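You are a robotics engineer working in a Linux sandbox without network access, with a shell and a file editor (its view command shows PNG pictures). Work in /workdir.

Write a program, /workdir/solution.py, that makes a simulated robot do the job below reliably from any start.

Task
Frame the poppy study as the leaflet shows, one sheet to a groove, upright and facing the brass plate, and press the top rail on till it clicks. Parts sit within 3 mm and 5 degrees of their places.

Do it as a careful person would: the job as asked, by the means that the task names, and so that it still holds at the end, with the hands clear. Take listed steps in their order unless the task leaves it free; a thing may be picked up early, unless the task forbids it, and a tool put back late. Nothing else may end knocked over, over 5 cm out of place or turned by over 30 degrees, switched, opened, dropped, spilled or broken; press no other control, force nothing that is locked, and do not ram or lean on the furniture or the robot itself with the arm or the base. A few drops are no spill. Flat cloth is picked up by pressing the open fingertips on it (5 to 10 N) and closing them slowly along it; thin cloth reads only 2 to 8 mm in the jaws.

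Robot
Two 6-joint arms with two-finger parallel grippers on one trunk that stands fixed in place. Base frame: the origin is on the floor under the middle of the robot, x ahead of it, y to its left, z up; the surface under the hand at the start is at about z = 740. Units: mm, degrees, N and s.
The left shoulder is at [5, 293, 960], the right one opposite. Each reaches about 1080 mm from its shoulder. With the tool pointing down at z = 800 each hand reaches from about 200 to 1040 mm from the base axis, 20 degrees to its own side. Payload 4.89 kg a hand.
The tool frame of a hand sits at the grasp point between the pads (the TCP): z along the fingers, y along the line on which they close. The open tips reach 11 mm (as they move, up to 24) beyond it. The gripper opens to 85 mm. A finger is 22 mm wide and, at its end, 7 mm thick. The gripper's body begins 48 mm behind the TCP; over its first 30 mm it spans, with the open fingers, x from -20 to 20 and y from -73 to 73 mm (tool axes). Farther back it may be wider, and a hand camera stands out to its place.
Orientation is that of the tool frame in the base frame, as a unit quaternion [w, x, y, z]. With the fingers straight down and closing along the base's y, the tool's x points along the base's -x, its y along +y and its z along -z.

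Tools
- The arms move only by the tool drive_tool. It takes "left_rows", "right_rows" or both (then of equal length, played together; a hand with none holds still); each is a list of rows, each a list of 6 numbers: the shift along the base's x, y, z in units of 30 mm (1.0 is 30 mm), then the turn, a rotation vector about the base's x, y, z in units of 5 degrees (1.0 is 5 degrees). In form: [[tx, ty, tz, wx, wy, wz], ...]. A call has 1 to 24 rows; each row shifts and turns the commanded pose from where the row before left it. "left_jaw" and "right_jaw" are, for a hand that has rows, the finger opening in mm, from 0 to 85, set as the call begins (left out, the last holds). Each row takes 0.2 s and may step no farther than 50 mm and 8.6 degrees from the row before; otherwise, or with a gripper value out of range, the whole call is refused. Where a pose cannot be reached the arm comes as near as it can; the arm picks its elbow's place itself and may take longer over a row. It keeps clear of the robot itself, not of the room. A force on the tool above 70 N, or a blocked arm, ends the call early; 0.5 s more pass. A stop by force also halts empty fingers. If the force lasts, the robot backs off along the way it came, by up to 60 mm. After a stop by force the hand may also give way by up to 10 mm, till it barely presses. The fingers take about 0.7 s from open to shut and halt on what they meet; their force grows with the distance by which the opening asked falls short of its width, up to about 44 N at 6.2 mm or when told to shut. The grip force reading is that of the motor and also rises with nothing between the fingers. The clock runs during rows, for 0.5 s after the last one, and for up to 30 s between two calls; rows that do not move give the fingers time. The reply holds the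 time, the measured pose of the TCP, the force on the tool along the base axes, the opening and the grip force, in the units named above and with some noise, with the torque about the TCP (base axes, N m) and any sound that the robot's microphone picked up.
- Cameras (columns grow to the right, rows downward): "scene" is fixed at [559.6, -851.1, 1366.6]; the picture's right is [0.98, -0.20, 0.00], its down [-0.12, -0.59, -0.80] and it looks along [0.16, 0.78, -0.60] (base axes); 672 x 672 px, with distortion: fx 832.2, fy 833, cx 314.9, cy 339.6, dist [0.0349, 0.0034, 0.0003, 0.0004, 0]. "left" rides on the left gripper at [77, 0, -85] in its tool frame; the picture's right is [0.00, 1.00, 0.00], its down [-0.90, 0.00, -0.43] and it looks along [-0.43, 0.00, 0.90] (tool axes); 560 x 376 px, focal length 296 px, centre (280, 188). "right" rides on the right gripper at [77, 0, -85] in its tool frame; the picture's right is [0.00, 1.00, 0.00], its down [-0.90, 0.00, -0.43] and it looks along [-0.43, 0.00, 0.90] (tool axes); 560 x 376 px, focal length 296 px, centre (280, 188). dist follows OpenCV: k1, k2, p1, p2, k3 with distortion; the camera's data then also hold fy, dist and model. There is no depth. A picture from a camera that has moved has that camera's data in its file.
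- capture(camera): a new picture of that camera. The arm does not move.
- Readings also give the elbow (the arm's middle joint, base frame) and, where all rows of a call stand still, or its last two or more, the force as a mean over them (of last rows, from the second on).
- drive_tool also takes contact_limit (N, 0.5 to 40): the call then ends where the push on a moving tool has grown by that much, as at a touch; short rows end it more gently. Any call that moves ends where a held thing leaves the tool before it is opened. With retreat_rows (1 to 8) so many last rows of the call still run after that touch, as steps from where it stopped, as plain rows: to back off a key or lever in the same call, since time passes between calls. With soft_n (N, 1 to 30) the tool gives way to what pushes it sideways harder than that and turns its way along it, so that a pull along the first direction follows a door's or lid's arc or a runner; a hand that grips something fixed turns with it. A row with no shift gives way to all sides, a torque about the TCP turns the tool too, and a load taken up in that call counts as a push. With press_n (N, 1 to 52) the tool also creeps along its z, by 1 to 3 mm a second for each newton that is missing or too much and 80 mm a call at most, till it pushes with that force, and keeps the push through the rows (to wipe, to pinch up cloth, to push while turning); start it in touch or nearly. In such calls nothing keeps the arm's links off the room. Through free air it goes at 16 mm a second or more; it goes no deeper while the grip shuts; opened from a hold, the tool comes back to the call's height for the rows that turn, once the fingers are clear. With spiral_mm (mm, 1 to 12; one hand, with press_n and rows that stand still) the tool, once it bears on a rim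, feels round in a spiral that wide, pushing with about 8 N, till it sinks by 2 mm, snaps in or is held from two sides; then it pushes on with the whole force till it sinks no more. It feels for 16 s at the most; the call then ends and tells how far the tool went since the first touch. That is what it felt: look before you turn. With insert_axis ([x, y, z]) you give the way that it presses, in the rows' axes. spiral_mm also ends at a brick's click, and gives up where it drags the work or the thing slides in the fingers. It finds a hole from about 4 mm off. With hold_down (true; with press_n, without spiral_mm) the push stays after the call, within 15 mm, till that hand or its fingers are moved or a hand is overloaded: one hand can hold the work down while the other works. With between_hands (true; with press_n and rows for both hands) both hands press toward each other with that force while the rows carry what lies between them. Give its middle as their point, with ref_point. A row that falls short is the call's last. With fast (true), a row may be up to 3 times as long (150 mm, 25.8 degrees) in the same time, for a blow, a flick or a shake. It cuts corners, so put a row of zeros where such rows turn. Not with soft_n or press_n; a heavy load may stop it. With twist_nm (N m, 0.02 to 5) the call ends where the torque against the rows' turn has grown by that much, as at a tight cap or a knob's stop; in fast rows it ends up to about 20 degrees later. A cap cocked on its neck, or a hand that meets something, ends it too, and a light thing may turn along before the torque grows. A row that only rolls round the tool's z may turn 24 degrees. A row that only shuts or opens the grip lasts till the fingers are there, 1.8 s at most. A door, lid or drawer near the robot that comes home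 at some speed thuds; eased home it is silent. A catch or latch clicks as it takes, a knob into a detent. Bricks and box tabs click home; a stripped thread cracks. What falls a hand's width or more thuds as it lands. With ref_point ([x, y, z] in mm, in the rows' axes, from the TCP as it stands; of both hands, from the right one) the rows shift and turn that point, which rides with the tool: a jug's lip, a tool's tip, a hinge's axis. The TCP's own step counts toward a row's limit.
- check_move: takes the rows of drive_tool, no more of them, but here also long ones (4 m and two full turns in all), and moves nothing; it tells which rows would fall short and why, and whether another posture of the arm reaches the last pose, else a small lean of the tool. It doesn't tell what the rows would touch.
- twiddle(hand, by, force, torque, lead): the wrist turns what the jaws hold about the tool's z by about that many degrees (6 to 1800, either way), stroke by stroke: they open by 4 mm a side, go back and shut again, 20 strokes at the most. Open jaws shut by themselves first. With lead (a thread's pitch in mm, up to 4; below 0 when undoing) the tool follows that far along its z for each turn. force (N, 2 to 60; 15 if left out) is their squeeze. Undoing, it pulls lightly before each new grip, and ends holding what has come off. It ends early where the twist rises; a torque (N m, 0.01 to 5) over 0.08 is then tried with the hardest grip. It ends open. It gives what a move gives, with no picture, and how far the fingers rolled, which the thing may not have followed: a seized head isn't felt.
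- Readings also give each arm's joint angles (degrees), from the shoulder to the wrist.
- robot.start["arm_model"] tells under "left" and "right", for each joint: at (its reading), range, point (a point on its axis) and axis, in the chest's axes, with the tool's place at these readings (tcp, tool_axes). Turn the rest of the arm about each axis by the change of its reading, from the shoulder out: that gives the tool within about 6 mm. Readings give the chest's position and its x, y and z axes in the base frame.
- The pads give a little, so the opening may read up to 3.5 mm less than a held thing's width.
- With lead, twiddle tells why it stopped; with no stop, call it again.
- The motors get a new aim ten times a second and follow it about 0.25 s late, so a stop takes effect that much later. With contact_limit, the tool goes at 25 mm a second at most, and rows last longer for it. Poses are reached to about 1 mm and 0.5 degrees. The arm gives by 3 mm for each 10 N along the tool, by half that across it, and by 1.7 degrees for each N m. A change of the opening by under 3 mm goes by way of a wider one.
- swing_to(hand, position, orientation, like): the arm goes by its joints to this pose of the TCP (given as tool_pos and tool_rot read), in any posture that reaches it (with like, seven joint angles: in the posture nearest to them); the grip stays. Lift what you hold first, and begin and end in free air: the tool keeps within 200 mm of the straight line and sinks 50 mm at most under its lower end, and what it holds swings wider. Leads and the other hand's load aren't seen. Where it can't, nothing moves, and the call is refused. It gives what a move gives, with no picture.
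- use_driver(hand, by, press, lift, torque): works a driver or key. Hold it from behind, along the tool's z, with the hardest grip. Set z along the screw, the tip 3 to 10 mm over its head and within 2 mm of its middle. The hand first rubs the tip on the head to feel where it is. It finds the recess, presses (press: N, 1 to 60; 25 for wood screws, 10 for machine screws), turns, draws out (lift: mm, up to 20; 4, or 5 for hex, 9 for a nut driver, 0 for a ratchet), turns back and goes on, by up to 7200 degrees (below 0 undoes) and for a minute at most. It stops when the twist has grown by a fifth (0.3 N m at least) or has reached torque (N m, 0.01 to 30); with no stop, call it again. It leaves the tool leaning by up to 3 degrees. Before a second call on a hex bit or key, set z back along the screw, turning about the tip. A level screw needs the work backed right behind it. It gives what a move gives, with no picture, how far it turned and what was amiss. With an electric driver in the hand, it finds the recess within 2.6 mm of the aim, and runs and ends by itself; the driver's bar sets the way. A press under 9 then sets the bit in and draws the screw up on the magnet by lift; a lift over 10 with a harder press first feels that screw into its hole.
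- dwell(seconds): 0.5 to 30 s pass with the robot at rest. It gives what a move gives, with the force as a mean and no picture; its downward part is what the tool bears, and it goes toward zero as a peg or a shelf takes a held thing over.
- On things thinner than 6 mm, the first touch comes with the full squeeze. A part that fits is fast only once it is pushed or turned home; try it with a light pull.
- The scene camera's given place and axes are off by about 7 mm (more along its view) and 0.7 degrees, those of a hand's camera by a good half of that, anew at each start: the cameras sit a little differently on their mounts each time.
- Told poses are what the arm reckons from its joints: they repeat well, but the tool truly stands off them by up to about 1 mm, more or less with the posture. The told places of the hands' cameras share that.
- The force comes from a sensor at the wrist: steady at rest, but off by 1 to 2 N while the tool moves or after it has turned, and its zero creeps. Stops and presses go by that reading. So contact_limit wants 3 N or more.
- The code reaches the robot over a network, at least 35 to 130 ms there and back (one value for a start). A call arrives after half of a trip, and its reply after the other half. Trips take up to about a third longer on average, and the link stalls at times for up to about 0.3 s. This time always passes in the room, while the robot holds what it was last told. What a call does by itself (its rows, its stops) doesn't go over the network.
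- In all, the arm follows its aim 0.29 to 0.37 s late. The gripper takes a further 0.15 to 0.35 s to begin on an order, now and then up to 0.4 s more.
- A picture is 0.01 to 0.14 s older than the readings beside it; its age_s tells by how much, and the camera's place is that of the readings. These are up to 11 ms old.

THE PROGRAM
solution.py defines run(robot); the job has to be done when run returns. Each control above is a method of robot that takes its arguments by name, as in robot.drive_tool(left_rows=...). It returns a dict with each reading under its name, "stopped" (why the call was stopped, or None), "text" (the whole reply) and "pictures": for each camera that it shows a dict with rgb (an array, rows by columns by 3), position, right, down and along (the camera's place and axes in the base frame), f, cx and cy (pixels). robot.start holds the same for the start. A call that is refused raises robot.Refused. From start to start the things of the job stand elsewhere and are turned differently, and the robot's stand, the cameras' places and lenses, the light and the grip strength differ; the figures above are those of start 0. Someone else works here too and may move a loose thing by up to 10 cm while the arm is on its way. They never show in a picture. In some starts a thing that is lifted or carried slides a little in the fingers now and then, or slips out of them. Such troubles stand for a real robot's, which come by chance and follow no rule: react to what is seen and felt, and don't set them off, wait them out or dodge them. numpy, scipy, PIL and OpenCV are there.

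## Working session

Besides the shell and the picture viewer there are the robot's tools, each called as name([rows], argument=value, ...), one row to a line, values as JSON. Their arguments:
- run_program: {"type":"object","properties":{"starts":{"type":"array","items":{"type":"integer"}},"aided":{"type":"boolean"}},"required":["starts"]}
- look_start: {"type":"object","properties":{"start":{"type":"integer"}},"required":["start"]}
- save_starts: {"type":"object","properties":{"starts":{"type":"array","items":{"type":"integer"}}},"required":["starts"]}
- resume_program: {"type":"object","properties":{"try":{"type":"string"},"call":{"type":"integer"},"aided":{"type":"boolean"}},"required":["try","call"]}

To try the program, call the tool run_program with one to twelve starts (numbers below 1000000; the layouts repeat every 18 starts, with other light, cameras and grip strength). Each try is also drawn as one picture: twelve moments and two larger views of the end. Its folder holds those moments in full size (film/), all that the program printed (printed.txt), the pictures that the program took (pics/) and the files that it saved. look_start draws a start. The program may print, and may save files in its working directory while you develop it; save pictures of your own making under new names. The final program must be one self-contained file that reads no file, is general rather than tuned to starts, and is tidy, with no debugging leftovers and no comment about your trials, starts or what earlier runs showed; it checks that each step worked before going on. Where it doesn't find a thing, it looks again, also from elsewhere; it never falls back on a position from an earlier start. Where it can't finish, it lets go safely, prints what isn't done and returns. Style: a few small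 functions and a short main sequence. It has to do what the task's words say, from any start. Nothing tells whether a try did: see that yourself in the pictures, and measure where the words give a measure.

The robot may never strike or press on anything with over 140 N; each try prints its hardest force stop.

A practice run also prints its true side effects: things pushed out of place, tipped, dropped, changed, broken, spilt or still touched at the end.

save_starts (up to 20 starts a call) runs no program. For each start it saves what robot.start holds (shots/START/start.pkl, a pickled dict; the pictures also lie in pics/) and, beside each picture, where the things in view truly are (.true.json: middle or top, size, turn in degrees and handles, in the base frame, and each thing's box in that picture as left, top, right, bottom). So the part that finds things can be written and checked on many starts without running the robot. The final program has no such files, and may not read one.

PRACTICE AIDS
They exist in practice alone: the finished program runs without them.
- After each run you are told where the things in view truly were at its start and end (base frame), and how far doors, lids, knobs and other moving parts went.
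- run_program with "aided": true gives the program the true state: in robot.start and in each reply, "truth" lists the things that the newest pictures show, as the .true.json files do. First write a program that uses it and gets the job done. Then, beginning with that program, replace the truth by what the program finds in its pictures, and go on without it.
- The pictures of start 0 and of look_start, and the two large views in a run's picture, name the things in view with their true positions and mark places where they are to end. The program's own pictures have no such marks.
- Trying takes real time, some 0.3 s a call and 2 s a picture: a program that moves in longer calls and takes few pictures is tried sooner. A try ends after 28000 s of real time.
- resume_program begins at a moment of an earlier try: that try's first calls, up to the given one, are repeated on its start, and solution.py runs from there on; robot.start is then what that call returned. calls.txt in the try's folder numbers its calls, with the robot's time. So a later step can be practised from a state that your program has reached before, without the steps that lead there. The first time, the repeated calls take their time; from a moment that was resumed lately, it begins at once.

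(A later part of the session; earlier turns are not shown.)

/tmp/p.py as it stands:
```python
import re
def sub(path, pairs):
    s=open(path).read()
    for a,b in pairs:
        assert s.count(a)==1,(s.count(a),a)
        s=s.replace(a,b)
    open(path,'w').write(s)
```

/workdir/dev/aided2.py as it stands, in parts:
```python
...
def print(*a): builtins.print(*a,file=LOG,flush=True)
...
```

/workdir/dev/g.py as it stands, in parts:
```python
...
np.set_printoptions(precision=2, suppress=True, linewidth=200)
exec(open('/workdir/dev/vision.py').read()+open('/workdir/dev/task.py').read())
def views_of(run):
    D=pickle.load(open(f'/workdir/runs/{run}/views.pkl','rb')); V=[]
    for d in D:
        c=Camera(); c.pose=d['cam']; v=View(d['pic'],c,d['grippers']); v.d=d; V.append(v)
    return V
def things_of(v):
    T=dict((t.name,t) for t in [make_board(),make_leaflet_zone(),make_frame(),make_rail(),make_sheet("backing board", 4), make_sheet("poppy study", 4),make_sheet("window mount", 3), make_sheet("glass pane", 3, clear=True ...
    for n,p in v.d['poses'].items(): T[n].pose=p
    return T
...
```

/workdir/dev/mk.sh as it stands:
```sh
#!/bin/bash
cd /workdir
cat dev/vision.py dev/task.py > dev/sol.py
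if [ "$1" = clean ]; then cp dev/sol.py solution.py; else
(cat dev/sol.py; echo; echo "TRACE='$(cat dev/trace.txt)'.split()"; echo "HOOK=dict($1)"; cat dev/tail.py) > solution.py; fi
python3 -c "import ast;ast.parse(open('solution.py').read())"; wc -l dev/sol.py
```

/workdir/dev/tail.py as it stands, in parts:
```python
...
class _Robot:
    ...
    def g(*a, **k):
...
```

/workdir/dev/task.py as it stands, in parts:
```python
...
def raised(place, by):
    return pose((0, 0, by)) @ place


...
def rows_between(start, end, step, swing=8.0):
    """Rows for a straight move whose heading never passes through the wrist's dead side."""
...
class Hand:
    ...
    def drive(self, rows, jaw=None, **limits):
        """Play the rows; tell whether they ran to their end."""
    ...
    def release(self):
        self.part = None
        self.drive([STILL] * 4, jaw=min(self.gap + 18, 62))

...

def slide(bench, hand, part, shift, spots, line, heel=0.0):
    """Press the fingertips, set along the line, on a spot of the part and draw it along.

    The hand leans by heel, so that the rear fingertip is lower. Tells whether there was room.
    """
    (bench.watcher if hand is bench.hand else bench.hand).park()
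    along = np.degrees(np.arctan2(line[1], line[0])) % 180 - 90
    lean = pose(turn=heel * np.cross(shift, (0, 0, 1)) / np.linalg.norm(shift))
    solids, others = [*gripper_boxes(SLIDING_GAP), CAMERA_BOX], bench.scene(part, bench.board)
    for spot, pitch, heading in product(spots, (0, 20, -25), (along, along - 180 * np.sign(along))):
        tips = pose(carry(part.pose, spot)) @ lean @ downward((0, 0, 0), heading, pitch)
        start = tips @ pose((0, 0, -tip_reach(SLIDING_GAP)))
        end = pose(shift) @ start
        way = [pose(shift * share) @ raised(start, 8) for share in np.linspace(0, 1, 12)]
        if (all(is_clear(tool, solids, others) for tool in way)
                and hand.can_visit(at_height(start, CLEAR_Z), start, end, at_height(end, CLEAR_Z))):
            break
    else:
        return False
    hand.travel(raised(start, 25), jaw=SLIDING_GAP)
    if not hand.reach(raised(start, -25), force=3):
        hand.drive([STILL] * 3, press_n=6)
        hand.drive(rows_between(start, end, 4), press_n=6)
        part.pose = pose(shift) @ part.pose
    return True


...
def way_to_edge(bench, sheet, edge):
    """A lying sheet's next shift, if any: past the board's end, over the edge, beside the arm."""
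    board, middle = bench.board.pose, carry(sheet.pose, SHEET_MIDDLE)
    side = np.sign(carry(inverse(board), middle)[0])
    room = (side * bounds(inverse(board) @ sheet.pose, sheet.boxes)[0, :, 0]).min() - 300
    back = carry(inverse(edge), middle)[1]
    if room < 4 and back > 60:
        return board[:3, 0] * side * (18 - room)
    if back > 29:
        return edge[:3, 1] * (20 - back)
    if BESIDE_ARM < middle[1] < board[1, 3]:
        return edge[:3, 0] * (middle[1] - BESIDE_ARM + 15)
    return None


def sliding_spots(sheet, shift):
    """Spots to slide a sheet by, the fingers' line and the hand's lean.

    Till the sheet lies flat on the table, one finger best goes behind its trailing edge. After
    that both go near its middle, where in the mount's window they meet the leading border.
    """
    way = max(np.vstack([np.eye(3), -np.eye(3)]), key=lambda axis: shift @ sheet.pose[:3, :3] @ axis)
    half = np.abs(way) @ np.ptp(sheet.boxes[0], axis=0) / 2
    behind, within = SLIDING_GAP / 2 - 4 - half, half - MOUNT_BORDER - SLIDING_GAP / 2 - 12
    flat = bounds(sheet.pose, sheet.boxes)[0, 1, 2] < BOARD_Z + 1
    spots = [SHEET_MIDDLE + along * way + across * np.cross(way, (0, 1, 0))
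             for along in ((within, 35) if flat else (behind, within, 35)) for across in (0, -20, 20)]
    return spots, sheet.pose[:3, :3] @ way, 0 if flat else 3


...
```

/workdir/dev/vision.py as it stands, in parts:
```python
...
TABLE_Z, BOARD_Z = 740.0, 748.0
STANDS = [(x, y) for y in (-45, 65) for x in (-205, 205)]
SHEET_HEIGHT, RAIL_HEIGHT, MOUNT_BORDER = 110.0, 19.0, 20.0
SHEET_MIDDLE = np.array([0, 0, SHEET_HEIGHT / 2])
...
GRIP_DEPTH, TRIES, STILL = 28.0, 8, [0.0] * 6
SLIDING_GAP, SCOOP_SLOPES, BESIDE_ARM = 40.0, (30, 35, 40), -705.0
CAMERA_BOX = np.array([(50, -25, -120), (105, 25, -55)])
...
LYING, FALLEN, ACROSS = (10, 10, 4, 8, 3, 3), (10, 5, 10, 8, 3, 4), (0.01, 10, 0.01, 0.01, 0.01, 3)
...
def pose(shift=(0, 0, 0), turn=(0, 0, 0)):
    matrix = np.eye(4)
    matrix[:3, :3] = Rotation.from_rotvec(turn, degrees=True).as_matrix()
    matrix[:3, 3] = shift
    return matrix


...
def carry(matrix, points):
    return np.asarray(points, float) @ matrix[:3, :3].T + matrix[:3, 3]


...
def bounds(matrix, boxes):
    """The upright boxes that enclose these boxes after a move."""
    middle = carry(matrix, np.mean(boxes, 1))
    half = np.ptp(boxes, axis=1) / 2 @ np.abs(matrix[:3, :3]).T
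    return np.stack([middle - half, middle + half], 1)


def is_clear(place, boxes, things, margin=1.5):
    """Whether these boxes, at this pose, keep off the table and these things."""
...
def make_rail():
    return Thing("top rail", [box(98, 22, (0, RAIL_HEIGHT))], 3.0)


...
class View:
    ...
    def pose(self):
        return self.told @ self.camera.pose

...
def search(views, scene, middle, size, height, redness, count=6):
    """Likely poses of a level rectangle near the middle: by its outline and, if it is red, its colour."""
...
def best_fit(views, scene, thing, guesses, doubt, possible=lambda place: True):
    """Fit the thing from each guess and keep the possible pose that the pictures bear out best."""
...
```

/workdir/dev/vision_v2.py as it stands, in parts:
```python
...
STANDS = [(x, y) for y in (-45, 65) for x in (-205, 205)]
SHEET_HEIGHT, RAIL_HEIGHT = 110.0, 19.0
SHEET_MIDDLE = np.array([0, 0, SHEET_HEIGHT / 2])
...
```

```bash
cd /workdir && cat > /tmp/e.py <<'E'
exec(open('/tmp/p.py').read())
sub('/workdir/dev/vision.py',[
('SHEET_HEIGHT, RAIL_HEIGHT, MOUNT_BORDER = 110.0, 19.0, 20.0','SHEET_HEIGHT, RAIL_HEIGHT = 110.0, 19.0'),
('SLIDING_GAP, SCOOP_SLOPES, BESIDE_ARM = 40.0,','SLIDING_GAP, SCOOP_SLOPES, BESIDE_ARM = 30.0,'),
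])
sub('/workdir/dev/task.py',[
('''def slide(bench, hand, part, shift, spots, line, heel=0.0):
    """Press the fingertips, set along the line, on a spot of the part and draw it along.

    The hand leans by heel, so that the rear fingertip is lower. Tells whether there was room.
    """
''','''def slide(bench, hand, part, shift, spots, line):
    """Press the fingertips, set along the line, on a spot of the part and draw it along.

    The rear fingertip is held a little lower, to catch an edge, and the two close far enough to
    hold the mount's border. Tells whether there was room.
    """
'''),
('lean = pose(turn=heel * np.cross','lean = pose(turn=4 * np.cross'),
('''        hand.drive([STILL] * 3, press_n=6)
        hand.drive(rows_between(start, end, 4), press_n=6)
''','''        hand.drive([STILL] * 4, jaw=18, press_n=4)
        hand.drive(rows_between(start, end, 4), press_n=6)
        hand.release()
'''),
('''    if room < 4 and back > 60:
        return board[:3, 0] * side * (18 - room)
    if back > 29:
        return edge[:3, 1] * (20 - back)
''','''    if room < -6:
        return board[:3, 0] * side * (18 - room)
    if back > 29:
        return board[:3, :3] @ (0.04 * side, -1, 0) * (back - 20)
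'''),
('''def sliding_spots(sheet, shift):
    """Spots to slide a sheet by, the fingers' line and the hand's lean.

    Till the sheet lies flat on the table, one finger best goes behind its trailing edge. After
    that both go near its middle, where in the mount's window they meet the leading border.
    """
    way = max(np.vstack([np.eye(3), -np.eye(3)]), key=lambda axis: shift @ sheet.pose[:3, :3] @ axis)
    half = np.abs(way) @ np.ptp(sheet.boxes[0], axis=0) / 2
    behind, within = SLIDING_GAP / 2 - 4 - half, half - MOUNT_BORDER - SLIDING_GAP / 2 - 12
    flat = bounds(sheet.pose, sheet.boxes)[0, 1, 2] < BOARD_Z + 1
    spots = [SHEET_MIDDLE + along * way + across * np.cross(way, (0, 1, 0))
             for along in ((within, 35) if flat else (behind, within, 35)) for across in (0, -20, 20)]
    return spots, sheet.pose[:3, :3] @ way, 0 if flat else 3
''','''def sliding_spots(sheet, shift):
    """Spots to slide a sheet by, best with one finger behind its trailing edge, and the fingers' line."""
    way = max(np.vstack([np.eye(3), -np.eye(3)]), key=lambda axis: shift @ sheet.pose[:3, :3] @ axis)
    half = np.abs(way) @ np.ptp(sheet.boxes[0], axis=0) / 2
    return [SHEET_MIDDLE + along * way + across * np.cross(way, (0, 1, 0))
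            for along in (10 - half, 0, half - 10) for across in (0, -20, 20)], sheet.pose[:3, :3] @ way
'''),
])
E
python3 /tmp/e.py && dev/mk.sh "window=1,glass=1"
```

```text
1061 dev/sol.py
```

run_program(starts=[37,41,42], aided=true)

```text
start 37: the program ran to its end; ended at 543 s after 289 calls; force stops 0; side effects: none; picture: runs/033_start37/film.png
truly, at the start (base frame, mm): box frame middle [724.0, -197.0, 822.0], turned -85.0 degrees; glass pane middle [620.0, -1.0, 803.0], turned -85.0 degrees; window mount middle [772.0, -398.0, 803.0], turned -85.0 degrees; poppy study middle [659.0, -409.0, 803.0], turned -85.0 degrees; backing board middle [730.0, 10.0, 803.0], turned -85.0 degrees; top rail middle [541.0, -205.0, 755.0], turned 92.0 degrees; framing board middle [684.0, -200.0, 753.0], turned -85.0 degrees
truly, at the end (base frame, mm): box frame middle [724.0, -196.0, 822.0], turned -85.0 degrees; glass pane middle [682.0, 132.0, 747.0], turned -85.0 degrees; window mount middle [720.0, -197.0, 830.0], turned 95.0 degrees; poppy study middle [729.0, -197.0, 830.0], turned -85.0 degrees; backing board middle [737.0, -195.0, 830.0], turned -85.0 degrees; top rail middle [541.0, -205.0, 755.0], turned 92.0 degrees; framing board middle [684.0, -200.0, 753.0], turned -85.0 degrees; yellow painting shirt middle [672.0, 435.0, 764.0], its own corners (two of the hem, then the upper outer ends) [[647.0, 462.0, 741.0], [634.0, 414.0, 742.0], [696.0, 344.0, 741.0], [577.0, 513.0, 743.0]], the middle of its top edge [674.0, 476.0, 741.0], 25% lying open
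Stopped: the glass pane is not to be seen. Not fitted: glass pane, top rail.

start 41: the program ran to its end; ended at 782 s after 446 calls; force stops 0; side effects: none; picture: runs/033_start41/film.png
truly, at the start (base frame, mm): box frame middle [704.0, -253.0, 822.0], turned 165.0 degrees; glass pane middle [647.0, -3.0, 803.0], turned -91.0 degrees; window mount middle [750.0, -415.0, 803.0], turned -91.0 degrees; poppy study middle [637.0, -413.0, 803.0], turned -91.0 degrees; backing board middle [757.0, -5.0, 803.0], turned -91.0 degrees; top rail middle [607.0, -45.0, 757.0], turned 88.0 degrees
truly, at the end (base frame, mm): box frame middle [704.0, -253.0, 822.0], turned 165.0 degrees; glass pane middle [521.0, 191.0, 741.0], turned -98.0 degrees; window mount middle [706.0, -248.0, 830.0], turned -15.0 degrees; poppy study middle [703.0, -258.0, 830.0], turned 165.0 degrees; backing board middle [700.0, -266.0, 830.0], turned 165.0 degrees; top rail middle [609.0, 37.0, 757.0], turned 86.0 degrees
Stopped: the glass pane does not go into its groove. Not fitted: glass pane, top rail.

start 42: the program ran to its end; ended at 463 s after 250 calls; force stops 0; side effects: none; picture: runs/033_start42/film.png
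truly, at the start (base frame, mm): box frame middle [721.0, -234.0, 822.0], turned -88.0 degrees; glass pane middle [629.0, -32.0, 803.0], turned -88.0 degrees; window mount middle [756.0, -438.0, 803.0], turned -88.0 degrees; poppy study middle [642.0, -442.0, 803.0], turned -88.0 degrees; backing board middle [739.0, -29.0, 803.0], turned -88.0 degrees; top rail middle [552.0, -164.0, 757.0], turned -102.0 degrees; framing board middle [681.0, -236.0, 753.0], turned -88.0 degrees; frame leaflet middle [961.0, -299.0, 873.0], turned -86.0 degrees
truly, at the end (base frame, mm): box frame middle [721.0, -234.0, 822.0], turned -88.0 degrees; glass pane middle [695.0, 62.0, 758.0], turned -83.0 degrees; window mount middle [716.0, -235.0, 830.0], turned 92.0 degrees; poppy study middle [725.0, -234.0, 830.0], turned -88.0 degrees; backing board middle [734.0, -234.0, 830.0], turned -88.0 degrees; top rail middle [553.0, -164.0, 757.0], turned -102.0 degrees; framing board middle [681.0, -236.0, 753.0], turned -88.0 degrees; yellow painting shirt middle [671.0, 385.0, 764.0], its own corners (two of the hem, then the upper outer ends) [[647.0, 412.0, 741.0], [634.0, 364.0, 742.0], [696.0, 294.0, 741.0], [576.0, 463.0, 743.0]], the middle of its top edge [674.0, 426.0, 741.0], 25% lying open
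Stopped: the glass pane is not to be seen. Not fitted: glass pane, top rail.
```

```bash
cd /workdir && f() { awk "/HOOK topple $2/{f=1} f" runs/033_start$1/log.txt | grep "best_fit\|press_n\|\* $2\|\* top\|!!\|-> slide\|check r\|STOP\|scoop" | cut -c1-150 | head -$3; }; echo == 37; f 37 glass 26; echo == 42; f 42 glass 22; echo == 41; f 41 glass 60
```

```text
== 37
       * glass pane ([620.0, -1.0, 828.0], -85.0, 0, [773.0, 883.0])
       * glass pane ([635.0, 0.0, 824.0], -85.0, 8, [769.0, 879.0])
       * glass pane ([689.0, 6.0, 767.0], -84.0, 90, [766.0, 769.0])
  best_fit [48, 49] 9 0.29 glass pane mid[619.68 -20.44 802.92] yaw -84.67 tilt[4.15 0.01]
   best_fit [50, 51] 14 0.89 framing board mid[ 684.58 -201.6   757.01] yaw -84.64 tilt[-0.  0.]
   best_fit [52, 53] 42 0.90 glass pane mid[689.07   4.16 767.78] x[ 0.09 -1.   -0.01] top[-0.99 -0.09 -0.05]
   best_fit [54, 55, 56] 30 1.00 table's edge mid[497.59 -80.   740.  ] yaw -90.04 tilt[-0.  0.]
   check right hand would fall short: row 3, 4, 5, 6 (row 3: joint 6 at its end (1 is at the shoulder); short by 8.0 mm and 18.0 degrees; another post
   #220 397.2 r [665.1, -65.3, 793.7] 5.3 F [0.9, -0.3, 0.6] gap 30.3 0.1 {'contact_limit': 3} STOP  the force on the tool changed by as much as  
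   #221 399.1 r [666.7, -64.4, 791.4] 5.2 F [-0.1, -0.6, -0.4] gap 18.5 0.1 {'press_n': 4, 'right_jaw': 18}  
         * glass pane ([690.0, 6.0, 762.0], -84.0, 77, [748.0, 775.0])
   #222 404.6 r [662.0, 28.9, 784.4] 5.2 F [0.0, -4.2, 6.1] gap 18.9 1.9 {'press_n': 6}  
         * glass pane ([690.0, 37.0, 762.0], -85.0, 77, [748.0, 776.0])
   #223 410.1 r [652.5, 123.8, 780.6] 5.2 F [0.3, -0.5, 0.4] gap 18.5 0.2 {'press_n': 6}  
         * glass pane ([690.0, 55.0, 764.0], -89.0, 79, [745.0, 783.0])
  -> slide True
         * glass pane ([691.0, 55.0, 763.0], -88.0, 76, [748.0, 777.0])
   best_fit [57, 58] 42 0.92 glass pane mid[691.13  53.52 760.62] x[ 0.03 -1.   -0.05] top[-0.97 -0.02 -0.25]
   #233 425.5 r [692.8, -12.5, 788.6] 2.1 F [-0.6, -0.6, 1.8] gap 30.3 0.0 {'contact_limit': 3} STOP  the force on the tool changed by as much as  
         * glass pane ([691.0, 55.0, 763.0], -88.0, 77, [748.0, 778.0])
   #234 427.6 r [692.9, -12.4, 789.5] 2.1 F [-0.7, -0.1, 3.9] gap 18.1 1.4 {'press_n': 4, 'right_jaw': 18}  
         * glass pane ([689.0, 55.0, 762.0], -86.0, 77, [748.0, 777.0])
   #235 433.1 r [683.8, 84.0, 778.6] 2.1 F [0.2, -0.1, 0.0] gap 17.8 0.0 {'press_n': 6}  
         * glass pane ([682.0, 131.0, 747.0], -85.0, 90, [740.0, 754.0])
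   #236 436.2 r [679.6, 132.1, 774.5] 1.9 F [0.8, -2.0, 3.2] gap 17.8 0.6 {'press_n': 6}  
         * glass pane ([682.0, 132.0, 747.0], -85.0, 90, [740.0, 754.0])
== 42
       * glass pane ([630.0, -32.0, 827.0], -88.0, 0, [772.0, 882.0])
       * glass pane ([644.0, -31.0, 825.0], -88.0, 8, [770.0, 880.0])
       * glass pane ([699.0, -30.0, 767.0], -88.0, 90, [766.0, 769.0])
  best_fit [48, 49] 9 0.25 glass pane mid[631.21 -57.32 802.06] yaw -88.53 tilt[-0.28 -0.12]
   best_fit [50, 51] 14 0.85 framing board mid[ 681.23 -235.25  756.55] yaw -88.22 tilt[-0. -0.]
   best_fit [52, 53] 42 0.81 glass pane mid[697.71 -29.75 767.85] x[ 0.03 -1.    0.  ] top[-1.   -0.03 -0.01]
   best_fit [53, 54] 42 0.82 glass pane mid[697.44 -30.06 768.03] x[ 0.03 -1.   -0.05] top[-1.   -0.03  0.06]
   best_fit [55, 56, 57] 30 1.00 table's edge mid[497.55 -80.   740.  ] yaw -90.03 tilt[-0.  0.]
   check right hand would fall short: row 3, 4, 5, 6 (row 3: joint 6 at its end (1 is at the shoulder); short by 8.0 mm and 20.0 degrees; another post
   #220 402.8 r [670.1, -97.9, 793.5] 1.5 F [0.1, -0.3, 0.4] gap 29.6 0.1 {'contact_limit': 3} STOP  the force on the tool changed by as much as  
   #221 404.7 r [669.9, -97.9, 794.5] 1.5 F [-0.4, -0.1, 3.6] gap 18.0 0.7 {'press_n': 4, 'right_jaw': 18}  
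         * glass pane ([699.0, -29.0, 767.0], -88.0, 90, [766.0, 769.0])
   #222 410.2 r [672.8, -3.6, 784.2] 1.4 F [-0.9, -3.8, 4.1] gap 18.0 1.4 {'press_n': 6}  
         * glass pane ([701.0, -1.0, 762.0], -88.0, 77, [748.0, 776.0])
   #223 415.7 r [672.4, 90.9, 777.5] 1.6 F [-0.5, -0.6, 1.3] gap 17.6 0.2 {'press_n': 6}  
         * glass pane ([703.0, 26.0, 764.0], -94.0, 83, [740.0, 788.0])
         * top rail ([553.0, -164.0, 757.0], -102.0, 0, [748.0, 767.0])
         * glass pane ([704.0, 24.0, 765.0], -93.0, 83, [740.0, 789.0])
  -> slide True
         * glass pane ([704.0, 24.0, 763.0], -91.0, 76, [748.0, 777.0])
   best_fit [58, 59] 42 0.84 glass pane mid[718.25   3.17 771.76] x[-1.   -0.01 -0.07] top[-0.01  1.    0.03]
   #233 431.5 r [720.1, -42.9, 792.8] 0.9 F [-1.0, -0.5, 2.0] gap 29.6 0.2 {'contact_limit': 3} STOP  the force on the tool changed by as much as  
== 41
       * glass pane ([648.0, -3.0, 827.0], -91.0, 0, [772.0, 882.0])
       * glass pane ([662.0, -3.0, 825.0], -91.0, 8, [770.0, 880.0])
       * glass pane ([717.0, -4.0, 762.0], -91.0, 77, [748.0, 776.0])
  best_fit [54, 55] 9 0.31 glass pane mid[647.17 -12.5  802.34] yaw -91.28 tilt[1.1  0.01]
   best_fit [56, 57] 14 0.94 framing board mid[ 687.47 -207.79  756.44] yaw -91.30 tilt[-0.  0.]
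   best_fit [58, 59] 42 0.94 glass pane mid[716.2   -2.92 763.14] x[-0.01 -1.   -0.01] top[-0.98  0.01 -0.19]
   best_fit [60, 61, 62] 30 1.00 table's edge mid[497.7 -80.  740. ] yaw -89.91 tilt[0. 0.]
   #233 422.5 r [715.4, -69.7, 788.0] -0.6 F [-0.2, 0.1, 0.8] gap 30.4 0.1 {'contact_limit': 3} STOP  the force on the tool changed by as much as  
   #234 424.0 r [715.5, -70.2, 789.1] -0.6 F [-0.1, -0.6, 0.9] gap 17.7 1.9 {'press_n': 4, 'right_jaw': 18} STOP  the held thing left the tool; the co
         * glass pane ([717.0, -3.0, 762.0], -91.0, 77, [748.0, 776.0])
   #235 429.5 r [717.8, 22.8, 788.9] -0.7 F [-1.4, -3.0, 5.4] gap 18.8 1.3 {'press_n': 6}  
         * glass pane ([719.0, 90.0, 762.0], -90.0, 77, [748.0, 776.0])
   #236 435.0 r [720.5, 118.5, 774.9] -0.6 F [0.3, -1.1, 3.0] gap 18.4 0.4 {'press_n': 6}  
         * glass pane ([720.0, 121.0, 747.0], -90.0, 90, [740.0, 754.0])
  -> slide True
   best_fit [63, 64] 42 0.70 glass pane mid[716.19  13.86 760.75] x[-0.04 -1.    0.08] top[-1.    0.04 -0.03]
   best_fit [64, 65] 42 1.00 glass pane mid[616.85  16.29 741.96] x[-0.02 -1.    0.  ] top[-1.    0.02  0.01]
   #248 454.8 r [615.7, -50.4, 792.0] -1.5 F [0.2, -0.3, 1.3] gap 29.6 0.1 {'contact_limit': 3} STOP  the force on the tool changed by as much as  
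   #249 456.7 r [615.7, -50.3, 792.2] -1.5 F [-0.8, -0.5, 4.7] gap 17.7 0.3 {'press_n': 4, 'right_jaw': 18}  
   #250 462.2 r [617.6, 44.9, 792.2] -1.6 F [-1.0, -4.7, 6.8] gap 18.8 2.8 {'press_n': 6}  
         * top rail ([610.0, 8.0, 757.0], 88.0, 0, [748.0, 767.0])
   #251 466.8 r [619.3, 121.0, 790.6] -1.5 F [-0.4, -1.7, 1.7] gap 18.1 0.3 {'press_n': 6}  
         * top rail ([610.0, 38.0, 764.0], 87.0, 7, [743.0, 785.0])
         * top rail ([609.0, 37.0, 757.0], 86.0, 0, [748.0, 767.0])
  -> slide True
   best_fit [66, 67] 42 0.74 glass pane mid[686.45  12.55 776.9 ] x[-0.06 -0.98  0.19] top[-1.    0.04 -0.08]
   best_fit [67, 68] 42 0.66 glass pane mid[608.83  17.68 751.32] x[-0.03 -1.    0.  ] top[-0.97  0.03 -0.26]
   best_fit [68, 69] 42 0.67 glass pane mid[619.35  11.43 771.36] x[-0.02 -1.    0.04] top[-1.    0.02  0.  ]
   best_fit [69, 70] 42 0.97 glass pane mid[720.03 121.11 749.33] x[ 0.   -1.    0.06] top[-1.   -0.   -0.03]
   #267 494.9 r [720.0, 54.9, 774.6] 0.3 F [-0.4, -0.8, 2.2] gap 29.6 0.0 {'contact_limit': 3} STOP  the force on the tool changed by as much as  
         * glass pane ([720.0, 121.0, 747.0], -90.0, 90, [741.0, 754.0])
   #268 497.1 r [720.0, 54.5, 774.2] 0.4 F [-0.5, -0.6, 3.5] gap 19.2 3.4 {'press_n': 4, 'right_jaw': 18}  
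         * glass pane ([720.0, 122.0, 749.0], -89.0, 90, [748.0, 751.0])
   #269 499.1 r [721.4, 75.0, 774.7] 0.3 F [-0.8, 0.3, 1.5] gap 18.1 1.0 {'press_n': 6} STOP  the held thing left the tool; the commanded  
         * glass pane ([722.0, 144.0, 746.0], -90.0, 90, [740.0, 752.0])
  -> slide True
   best_fit [71, 72] 42 0.97 glass pane mid[721.48 143.9  747.78] x[ 0.01 -1.    0.05] top[-1.   -0.01  0.02]
   #279 515.8 r [722.3, 76.9, 773.2] 0.5 F [0.1, -0.1, 1.1] gap 30.0 0.1 {'contact_limit': 3} STOP  the force on the tool changed by as much as  
   #280 518.1 r [722.7, 76.7, 774.1] 0.5 F [-0.6, -1.0, 3.7] gap 19.2 2.5 {'press_n': 4, 'right_jaw': 18}  
         * glass pane ([722.0, 144.0, 746.0], -89.0, 90, [740.0, 752.0])
   #281 519.6 r [722.6, 89.7, 773.8] 0.6 F [-0.4, 1.4, 1.0] gap 18.4 0.9 {'press_n': 6} STOP  the held thing left the tool; the commanded  
         * glass pane ([722.0, 160.0, 746.0], -89.0, 90, [740.0, 751.0])
  -> slide True
   best_fit [73, 74] 42 0.95 glass pane mid[723.27 160.2  745.66] x[ 0.03 -1.    0.03] top[-1.   -0.03  0.04]
   #291 536.4 r [725.1, 92.9, 772.9] 2.1 F [0.5, 0.0, 1.1] gap 30.4 0.1 {'contact_limit': 3} STOP  the force on the tool changed by as much as  
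   #292 538.3 r [725.0, 92.7, 773.4] 2.1 F [-0.1, -0.6, 3.9] gap 18.8 1.0 {'press_n': 4, 'right_jaw': 18}  
         * glass pane ([721.0, 160.0, 746.0], -89.0, 90, [740.0, 751.0])
   #293 540.4 r [725.8, 120.5, 768.0] 2.1 F [0.9, -1.9, 2.0] gap 18.8 0.5 {'press_n': 6}  
         * glass pane ([721.0, 169.0, 741.0], -88.0, 90, [740.0, 743.0])
  -> slide True
   best_fit [75, 76] 42 0.95 glass pane mid[721.26 169.71 742.3 ] x[ 0.04 -1.   -0.01] top[-1.   -0.04  0.  ]
   check right hand would fall short: row 2, 3 (row 2: joint 3 at its end (1 is at the shoulder); short by 119.0 mm and 36.0 degrees; another posture 
   check right hand would fall short: row 2, 3 (row 2: joint 3 at its end (1 is at the shoulder); short by 126.0 mm and 40.0 degrees; another posture 
   #306 559.3 r [768.1, 162.9, 767.9] -88.1 F [0.1, 0.2, 1.1] gap 29.6 0.1 {'contact_limit': 3} STOP  the force on the tool changed by as much as  
   #307 561.3 r [768.2, 163.1, 768.6] -87.9 F [0.2, -1.5, 3.5] gap 18.1 1.1 {'press_n': 4, 'right_jaw': 18}  
   #308 566.8 r [675.0, 168.3, 768.7] -88.0 F [2.8, 0.8, 5.0] gap 18.1 0.4 {'press_n': 6}  
         * glass pane ([628.0, 178.0, 741.0], -94.0, 90, [740.0, 743.0])
   #309 572.3 r [581.2, 172.6, 768.7] -88.0 F [1.9, 0.1, 3.6] gap 18.1 0.7 {'press_n': 6}  
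         * glass pane ([535.0, 187.0, 741.0], -98.0, 90, [740.0, 743.0])
   #310 573.8 r [565.9, 173.7, 768.7] -88.0 F [3.1, 0.5, 4.6] gap 18.1 1.2 {'press_n': 6}  
```

```bash
cd /workdir && f() { awk "/HOOK topple $2/{f=1} f" runs/033_start$1/log.txt | grep "best_fit\|press_n\|\* $2\|\* top\|!!\|-> slide\|check r\|STOP\|scoop" | cut -c1-150 | tail -n +$3 | head -$4; }; echo == 37; f 37 glass 27 12; echo == 42; f 42 glass 23 16; echo == 41; f 41 glass 61 24; awk "/HOOK topple glass/{f=1} f" runs/033_start41/log.txt | grep -A12 "== scoop" | head -16 | cut -c1-170
```

```text
== 37
  -> slide True
   best_fit [59, 60] 42 0.69 glass pane mid[706.75  40.68 768.62] x[-0.99 -0.07 -0.08] top[-0.06  1.   -0.08]
   best_fit [60, 61] 42 0.60 glass pane mid[688.62  23.49 757.81] x[ 0.05 -0.99  0.1 ] top[-0.99 -0.06 -0.08]
   best_fit [61, 62] 42 0.59 glass pane mid[673.04  11.02 792.21] x[ 0.06 -0.99  0.11] top[-0.99 -0.07 -0.11]
   best_fit [62, 63] 42 1.00 glass pane mid[589.02  13.6  742.21] x[ 0.09 -1.    0.  ] top[-1.   -0.09  0.  ]
   #252 464.4 r [596.8, -52.6, 773.1] 5.3 F [-0.3, -0.5, 1.8] gap 29.6 0.1 {'contact_limit': 3} STOP  the force on the tool changed by as much as  
   #253 466.1 r [595.9, -52.7, 773.1] 5.3 F [-0.3, -1.0, 2.9] gap 17.8 0.0 {'press_n': 4, 'right_jaw': 18}  
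         * top rail ([541.0, -205.0, 755.0], 92.0, 11, [740.0, 770.0])
   #254 471.6 r [586.3, 41.0, 773.2] 5.2 F [-1.0, -3.4, 3.4] gap 18.1 1.5 {'press_n': 6}  
   #255 476.1 r [578.5, 114.9, 770.3] 5.3 F [0.0, -0.6, -0.3] gap 17.8 0.1 {'press_n': 6}  
         * top rail ([541.0, -205.0, 755.0], 92.0, 12, [740.0, 770.0])
  -> slide True
== 42
         * glass pane ([704.0, 23.0, 763.0], -90.0, 77, [748.0, 778.0])
   #234 433.5 r [719.3, -43.6, 793.4] 0.9 F [-0.5, -0.9, 3.6] gap 18.4 2.0 {'press_n': 4, 'right_jaw': 18}  
         * glass pane ([702.0, 24.0, 763.0], -90.0, 78, [750.0, 777.0])
   #235 436.3 r [719.2, -6.2, 793.7] 1.0 F [-1.4, 2.5, 3.1] gap 18.0 1.1 {'press_n': 6} STOP  the held thing left the tool; the commanded  
         * glass pane ([701.0, 63.0, 763.0], -90.0, 78, [750.0, 776.0])
         * glass pane ([695.0, 62.0, 758.0], -83.0, 90, [740.0, 776.0])
  -> slide True
   best_fit [60, 61] 42 0.61 glass pane mid[719.6   2.3 783.1] x[-1.   -0.02 -0.02] top[-0.02  0.99 -0.1 ]
   best_fit [61, 62] 42 0.48 glass pane mid[596.16 -24.63 775.29] x[ 0.02 -1.   -0.04] top[-0.93 -0.   -0.37]
   best_fit [62, 63] 42 0.57 glass pane mid[601.68 -13.04 763.15] x[ 0.05 -0.99  0.16] top[-1.   -0.05  0.03]
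   best_fit [63, 64] 42 0.63 glass pane mid[596.26 -24.01 775.67] x[-0.01 -0.98 -0.19] top[-0.93  0.08 -0.36]
   best_fit [64, 65] 42 0.60 glass pane mid[593.71 -30.44 799.09] x[ 0.05 -0.99 -0.15] top[-0.98 -0.08  0.2 ]
   !! find_fallen Failure('the glass pane is not to be seen')
  !! pick_fallen Failure('the glass pane is not to be seen')
 !! frame_sheet Failure('the glass pane is not to be seen')
== 41
         * glass pane ([520.0, 188.0, 741.0], -99.0, 90, [740.0, 743.0])
  -> slide True
   best_fit [77, 78] 42 0.74 glass pane mid[684.66  12.72 774.34] x[-0.06 -0.99  0.16] top[-1.    0.06 -0.04]
   best_fit [78, 79] 42 0.57 glass pane mid[617.45  15.22 760.83] x[-0.02 -1.    0.05] top[-0.99  0.02 -0.12]
   best_fit [79, 80] 42 0.94 glass pane mid[520.01 191.15 739.76] x[-0.14 -0.99  0.01] top[-0.99  0.14  0.01]
  == scoop glass pane
   check right hand would fall short: row 3 (row 3: the arm would meet the robot's body; short by 16.0 mm and 0.0 degrees; another posture of the arm 
   check right hand would fall short: row 3 (row 3: the arm would meet the robot's body; short by 15.0 mm and 0.0 degrees; another posture of the arm 
         * glass pane ([527.0, 187.0, 761.0], -99.0, 111, [740.0, 782.0])
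         * glass pane ([540.0, 186.0, 770.0], -98.0, 121, [740.0, 799.0])
       * glass pane ([537.0, 187.0, 999.0], -98.0, 125, [965.0, 1033.0])
         * glass pane ([711.0, -238.0, 972.0], -15.0, 179, [917.0, 1027.0])
    best_fit [81] 9 0.96 glass pane mid[ 711.44 -240.48  971.27] yaw 165.30 tilt[0.21 0.21]
         * glass pane ([708.0, -237.0, 961.0], -15.0, 179, [906.0, 1016.0])
         * glass pane ([707.0, -235.0, 946.0], -15.0, 179, [891.0, 1002.0])
    best_fit [83] 9 0.80 glass pane mid[ 707.6  -237.91  944.69] yaw 165.36 tilt[-0.3  -0.37]
         * glass pane ([707.0, -236.0, 947.0], -15.0, 179, [892.0, 1002.0])
  #339 625.7 r [705.0, -235.9, 1001.7] -14.8 F [0.6, -0.2, 0.2] gap 2.9 18.6 {'contact_limit': 4} STOP  the force on the tool changed by as much as  
        * glass pane ([707.0, -236.0, 941.0], -15.0, 179, [886.0, 996.0])
        * glass pane ([708.0, -236.0, 941.0], -15.0, 179, [886.0, 996.0])
        * glass pane ([707.0, -236.0, 974.0], -15.0, 179, [919.0, 1029.0])
        * glass pane ([631.0, -252.0, 1058.0], 0.0, 173, [995.0, 1121.0])
        * glass pane ([756.0, -251.0, 1060.0], 0.0, 173, [996.0, 1123.0])
  best_fit [85, 86] 14 0.91 box frame mid[ 704.51 -252.31  817.11] yaw 165.38 tilt[-0. -0.]
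  == scoop glass pane
   check right hand would fall short: row 3 (row 3: the arm would meet the robot's body; short by 16.0 mm and 0.0 degrees; another posture of the arm reaches t
   check right hand would fall short: row 3 (row 3: the arm would meet the robot's body; short by 15.0 mm and 0.0 degrees; another posture of the arm reaches t
   check every row is in reach
   #324 598.4 r [446.2, 201.7, 989.9] -97.4 F [-0.3, -1.4, -0.5] gap 52.1 0.1 {'right_jaw': 52}  
   #325 600.6 r [445.5, 201.5, 754.1] -97.4 F [-0.7, -1.1, -0.5] gap 52.1 0.0 {'right_jaw': 52}  
   #326 602.9 r [479.7, 196.9, 754.0] -97.4 F [-0.1, 0.1, -0.5] gap 52.1 0.0 {'contact_limit': 5.0}  
   #327 605.6 r [489.2, 195.6, 801.6] -96.5 F [-0.1, 0.0, -0.3] gap 52.1 0.1 {'contact_limit': 5.0}  
         * glass pane ([527.0, 187.0, 761.0], -99.0, 111, [740.0, 782.0])
   #328 608.2 r [489.3, 195.5, 802.1] -97.0 F [1.4, -0.7, 2.4] gap 4.0 19.2 {'right_jaw': 0}  
         * glass pane ([540.0, 186.0, 770.0], -98.0, 121, [740.0, 799.0])
 #329 611.5 r [488.9, 196.1, 1033.9] -96.3 F [0.4, -0.1, -1.7] gap 2.9 18.7   
       * glass pane ([537.0, 187.0, 999.0], -98.0, 125, [965.0, 1033.0])
```

```bash
cd /workdir && cat > /tmp/a.py <<'E'
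exec(open('/workdir/dev/g.py').read())
import glob,re,os,time
lies = [pose((0, 0, z), (90 + slope, 0, 0)) @ pose(-SHEET_MIDDLE) for z, slope in ((-6, 0), (10, -14), (10, 14), (22, 0), (38, -19), (38, 19))]
from multiprocessing import Pool
def job(a):
    run,i,j,name,old=a
    V=views_of(run); vs=[V[i],V[j]]
    T=things_of(vs[1]); th=T[name]; b=T['framing board']
    scene=[t for t in T.values() if t.pose is not None and t is not th]
    hiding=[t for t in scene if t is not b]
    tr=vs[1].d['truth'][name][0]
    places=search(vs,hiding,np.array(tr[:2])+(30,30),(150,110),10,None,14)
    out=[]
    for k,p in enumerate(places):
        s=best_fit(vs,hiding,th,[p@l for l in lies],FALLEN,lambda p:is_clear(raised(p,8),th.boxes,scene,-5))
        d=np.linalg.norm((carry(th.pose,SHEET_MIDDLE)-tr)[:2]) if s else 999
        out.append((round(s,2),k,int(d)))
    good=[o for o in out if o[2]<6]; bad=[o for o in out if o[2]>=6]
    return f"{run} {i},{j} {name[:5]} old {old} true {max(good) if good else None} first {min(o[1] for o in good) if good else None} false {max(bad) if bad else None}"
J=[]
for f in sorted(glob.glob('/workdir/runs/03[23]*/log.txt')):
    for m in re.finditer(r"best_fit \[(\d+), (\d+)\] 42 ([\d.]+) (glass pane)", open(f).read()):
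        J.append((f.split('/')[-2],int(m[1]),int(m[2]),m[4],m[3]))
print(len(J),os.cpu_count())
cv2.setNumThreads(1)
with Pool(os.cpu_count()) as p:
    for r in p.imap(job,J): print(r,flush=True)
E
OMP_NUM_THREADS=1 timeout 550 python3 /tmp/a.py
```

```text
60 2
032_start37 54,55 glass old 0.97 true (np.float64(0.96), 0, 1) first 0 false (np.float64(0.71), 9, 39)
032_start37 59,60 glass old 0.96 true (np.float64(0.93), 0, 1) first 0 false (np.float64(0.69), 2, 47)
032_start37 61,62 glass old 0.95 true (np.float64(0.91), 0, 2) first 0 false (np.float64(0.66), 4, 167)
032_start37 63,64 glass old 1.00 true (np.float64(0.94), 0, 1) first 0 false (np.float64(0.7), 12, 43)
032_start37 65,66 glass old 0.96 true (np.float64(0.95), 0, 2) first 0 false (np.float64(0.68), 3, 46)
032_start37 67,68 glass old 0.96 true (np.float64(0.94), 2, 2) first 2 false (np.float64(0.67), 0, 46)
032_start37 69,70 glass old 0.95 true (np.float64(0.96), 3, 2) first 3 false (np.float64(0.69), 8, 111)
032_start37 71,72 glass old 0.93 true (np.float64(0.94), 2, 2) first 2 false (np.float64(0.68), 8, 115)
032_start37 73,74 glass old 0.95 true (np.float64(0.96), 2, 2) first 2 false (np.float64(0.67), 7, 125)
032_start37 75,76 glass old 0.92 true (np.float64(0.94), 0, 0) first 0 false (np.float64(0.68), 4, 161)
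032_start37 77,78 glass old 0.97 true (np.float64(0.94), 3, 2) first 3 false (np.float64(0.68), 4, 162)
032_start37 79,80 glass old 0.93 true (np.float64(0.95), 2, 0) first 2 false (np.float64(0.66), 5, 162)
032_start37 81,82 glass old 0.95 true (np.float64(0.94), 2, 2) first 2 false (np.float64(0.69), 1, 46)
032_start37 83,84 glass old 0.97 true (np.float64(0.96), 3, 2) first 3 false (np.float64(0.66), 4, 161)
032_start37 85,86 glass old 0.97 true (np.float64(0.95), 1, 2) first 1 false (np.float64(0.69), 4, 162)
032_start37 87,88 glass old 0.94 true (np.float64(0.94), 1, 2) first 1 false (np.float64(0.68), 2, 45)
032_start37 89,90 glass old 0.96 true (np.float64(0.95), 1, 1) first 1 false (np.float64(0.68), 4, 162)
032_start42 54,55 glass old 0.98 true (np.float64(0.89), 0, 0) first 0 false (np.float64(0.64), 2, 112)
032_start42 59,60 glass old 0.83 true (np.float64(0.82), 0, 0) first 0 false (np.float64(0.65), 11, 115)
032_start42 61,62 glass old 0.60 true None first None false (np.float64(0.66), 0, 203)
032_start42 62,63 glass old 0.59 true (np.float64(0.59), 4, 5) first 4 false (np.float64(0.6), 5, 212)
032_start42 63,64 glass old 0.72 true (np.float64(0.72), 2, 5) first 2 false (np.float64(0.6), 9, 280)
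032_start42 64,65 glass old 0.69 true None first None false (np.float64(0.69), 2, 8)
032_start42 65,66 glass old 0.73 true (np.float64(0.73), 0, 4) first 0 false (np.float64(0.62), 2, 203)
033_start37 52,53 glass old 0.90 true (np.float64(0.9), 3, 1) first 3 false (np.float64(0.7), 5, 40)
033_start37 57,58 glass old 0.92 true (np.float64(0.9), 4, 5) first 4 false (np.float64(0.82), 0, 24)
033_start37 59,60 glass old 0.69 true None first None false (np.float64(0.75), 13, 156)
033_start37 60,61 glass old 0.60 true None first None false (np.float64(0.7), 2, 109)
033_start37 61,62 glass old 0.59 true (np.float64(0.92), 13, 2) first 13 false (np.float64(0.71), 8, 156)
033_start37 62,63 glass old 1.00 true None first None false (np.float64(0.77), 13, 151)
033_start37 64,65 glass old 0.69 true None first None false (np.float64(0.72), 4, 92)
033_start37 65,66 glass old 0.60 true None first None false (np.float64(0.73), 13, 42)
033_start37 66,67 glass old 0.56 true (np.float64(0.9), 12, 0) first 12 false (np.float64(0.7), 10, 154)
033_start37 67,68 glass old 1.00 true None first None false (np.float64(0.78), 12, 151)
033_start37 69,70 glass old 0.70 true None first None false (np.float64(0.72), 4, 91)
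033_start37 70,71 glass old 0.62 true (np.float64(0.88), 11, 1) first 11 false (np.float64(0.72), 3, 108)
033_start37 71,72 glass old 0.57 true None first None false (np.float64(0.73), 13, 154)
033_start37 72,73 glass old 0.68 true None first None false (np.float64(0.77), 2, 104)
033_start37 73,74 glass old 0.72 true None first None false (np.float64(0.74), 13, 153)
033_start41 58,59 glass old 0.94 true (np.float64(0.92), 0, 0) first 0 false (np.float64(0.72), 1, 31)
033_start41 63,64 glass old 0.70 true (np.float64(0.91), 9, 1) first 9 false (np.float64(0.74), 0, 107)
033_start41 64,65 glass old 1.00 true (np.float64(0.92), 7, 2) first 7 false (np.float64(0.71), 13, 45)
033_start41 66,67 glass old 0.74 true (np.float64(0.91), 6, 3) first 6 false (np.float64(0.78), 4, 107)
033_start41 67,68 glass old 0.66 true (np.float64(0.92), 7, 1) first 7 false (np.float64(0.75), 4, 107)
033_start41 68,69 glass old 0.67 true (np.float64(0.9), 7, 0) first 7 false (np.float64(0.75), 4, 106)
033_start41 69,70 glass old 0.97 true (np.float64(0.95), 5, 0) first 5 false (np.float64(0.77), 0, 107)
033_start41 71,72 glass old 0.97 true (np.float64(0.95), 3, 2) first 3 false (np.float64(0.73), 1, 130)
033_start41 73,74 glass old 0.95 true (np.float64(0.96), 1, 2) first 1 false (np.float64(0.75), 0, 154)
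033_start41 75,76 glass old 0.95 true (np.float64(0.95), 2, 1) first 2 false (np.float64(0.72), 0, 160)
033_start41 77,78 glass old 0.74 true (np.float64(0.96), 6, 0) first 6 false (np.float64(0.71), 0, 242)
033_start41 78,79 glass old 0.57 true None first None false (np.float64(0.66), 0, 242)
033_start41 79,80 glass old 0.94 true (np.float64(0.94), 5, 3) first 5 false (np.float64(0.66), 2, 198)
033_start42 52,53 glass old 0.81 true (np.float64(0.8), 4, 1) first 4 false (np.float64(0.63), 7, 39)
033_start42 53,54 glass old 0.82 true (np.float64(0.82), 3, 1) first 3 false (np.float64(0.64), 2, 29)
033_start42 58,59 glass old 0.84 true (np.float64(0.81), 8, 2) first 8 false (np.float64(0.86), 0, 25)
033_start42 60,61 glass old 0.61 true None first None false (np.float64(0.68), 5, 77)
033_start42 61,62 glass old 0.48 true None first None false (np.float64(0.61), 3, 73)
033_start42 62,63 glass old 0.57 true None first None false (np.float64(0.91), 9, 265)
033_start42 63,64 glass old 0.63 true None first None false (np.float64(0.69), 4, 77)
033_start42 64,65 glass old 0.60 true None first None false (np.float64(0.68), 7, 134)
```

```bash
cd /workdir && cat > /tmp/a.py <<'E'
exec(open('/workdir/dev/g.py').read())
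import glob,re,os,time
from multiprocessing import Pool
def job(a):
    run,i,j,name,old=a
    V=views_of(run); vs=[V[i],V[j]]
    T=things_of(vs[1]); th=T[name]; b=T['framing board']
    scene=[t for t in T.values() if t.pose is not None and t is not th]
    hiding=[t for t in scene if t is not b]
    tr=vs[1].d['truth'][name][0]
    r=vs[1].d['truth']['top rail']; rail=make_rail(); rail.pose=pose((r[0][0],r[0][1],748),(0,0,r[1]))
    out=[]
    for sc,h in ((hiding,10),(scene,10),(scene+[rail],10),(scene+[rail],6)):
        places=search(vs,sc,np.array(tr[:2])+(30,30),(150,110),h,None,20)
        d=[np.linalg.norm(p[:2,3]-tr[:2]) for p in places]
        out.append(next((k for k,x in enumerate(d) if x<16),99))
    return f"{run[4:]} {i} {name[:5]} {out}"
J=[]
for f in sorted(glob.glob('/workdir/runs/03[023]*/log.txt')):
    L=list(re.finditer(r"best_fit \[(\d+), (\d+)\] 42 ([\d.]+) (glass pane|backing board)", open(f).read()))
    if '032_start37' in f: L=L[::5]
    for m in L:
        J.append((f.split('/')[-2],int(m[1]),int(m[2]),m[4],m[3]))
cv2.setNumThreads(1)
with Pool(2) as p:
    R=list(p.imap(job,J))
for k in range(0,len(R),3): print(' | '.join(x.ljust(38) for x in R[k:k+3]))
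E
OMP_NUM_THREADS=1 timeout 570 python3 /tmp/a.py
```

```text
start41 14 backi [0, 1, 1, 4]          | start41 19 backi [0, 0, 0, 0]          | start41 21 backi [0, 0, 0, 0]         
start41 23 backi [0, 0, 0, 0]          | start41 25 backi [0, 0, 0, 0]          | start42 14 backi [0, 0, 0, 0]         
start42 15 backi [0, 1, 1, 3]          | start42 16 backi [0, 1, 1, 3]          | start42 17 backi [0, 0, 0, 0]         
start42 22 backi [0, 0, 0, 0]          | start42 24 backi [0, 0, 0, 0]          | start42 26 backi [0, 0, 0, 0]         
start42 28 backi [0, 0, 0, 0]          | start42 30 backi [0, 0, 0, 0]          | start37 54 glass [0, 5, 5, 5]         
start37 67 glass [2, 5, 5, 5]          | start37 77 glass [3, 6, 6, 5]          | start37 87 glass [1, 4, 4, 4]         
start42 54 glass [0, 2, 6, 7]          | start42 59 glass [0, 0, 3, 4]          | start42 61 glass [1, 1, 3, 3]         
start42 62 glass [4, 4, 5, 11]         | start42 63 glass [2, 1, 3, 3]          | start42 64 glass [2, 2, 3, 4]         
start42 65 glass [0, 0, 4, 4]          | start37 52 glass [3, 99, 99, 99]       | start37 57 glass [4, 4, 4, 6]         
start37 59 glass [19, 13, 13, 9]       | start37 60 glass [16, 9, 9, 9]         | start37 61 glass [13, 9, 9, 10]       
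start37 62 glass [18, 13, 13, 11]      | start37 64 glass [19, 13, 13, 10]      | start37 65 glass [14, 6, 6, 8]        
start37 66 glass [12, 8, 8, 8]         | start37 67 glass [99, 12, 12, 9]       | start37 69 glass [15, 13, 13, 16]     
start37 70 glass [11, 8, 8, 8]         | start37 71 glass [14, 10, 10, 9]       | start37 72 glass [18, 13, 13, 11]     
start37 73 glass [99, 15, 15, 14]      | start41 58 glass [0, 0, 2, 1]          | start41 63 glass [9, 5, 5, 5]         
start41 64 glass [7, 4, 4, 5]          | start41 66 glass [6, 8, 5, 4]          | start41 67 glass [7, 5, 4, 5]         
start41 68 glass [7, 4, 3, 4]          | start41 69 glass [5, 5, 4, 4]          | start41 71 glass [3, 1, 1, 2]         
start41 73 glass [1, 0, 0, 1]          | start41 75 glass [2, 0, 0, 1]          | start41 77 glass [6, 7, 4, 4]         
start41 78 glass [99, 99, 99, 16]      | start41 79 glass [5, 4, 4, 4]          | start42 52 glass [4, 99, 99, 99]      
start42 53 glass [3, 5, 5, 99]         | start42 58 glass [8, 7, 7, 8]          | start42 60 glass [99, 99, 99, 19]     
start42 61 glass [99, 99, 99, 99]      | start42 62 glass [99, 99, 99, 99]      | start42 63 glass [14, 15, 15, 12]     
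start42 64 glass [99, 99, 99, 99]     
```

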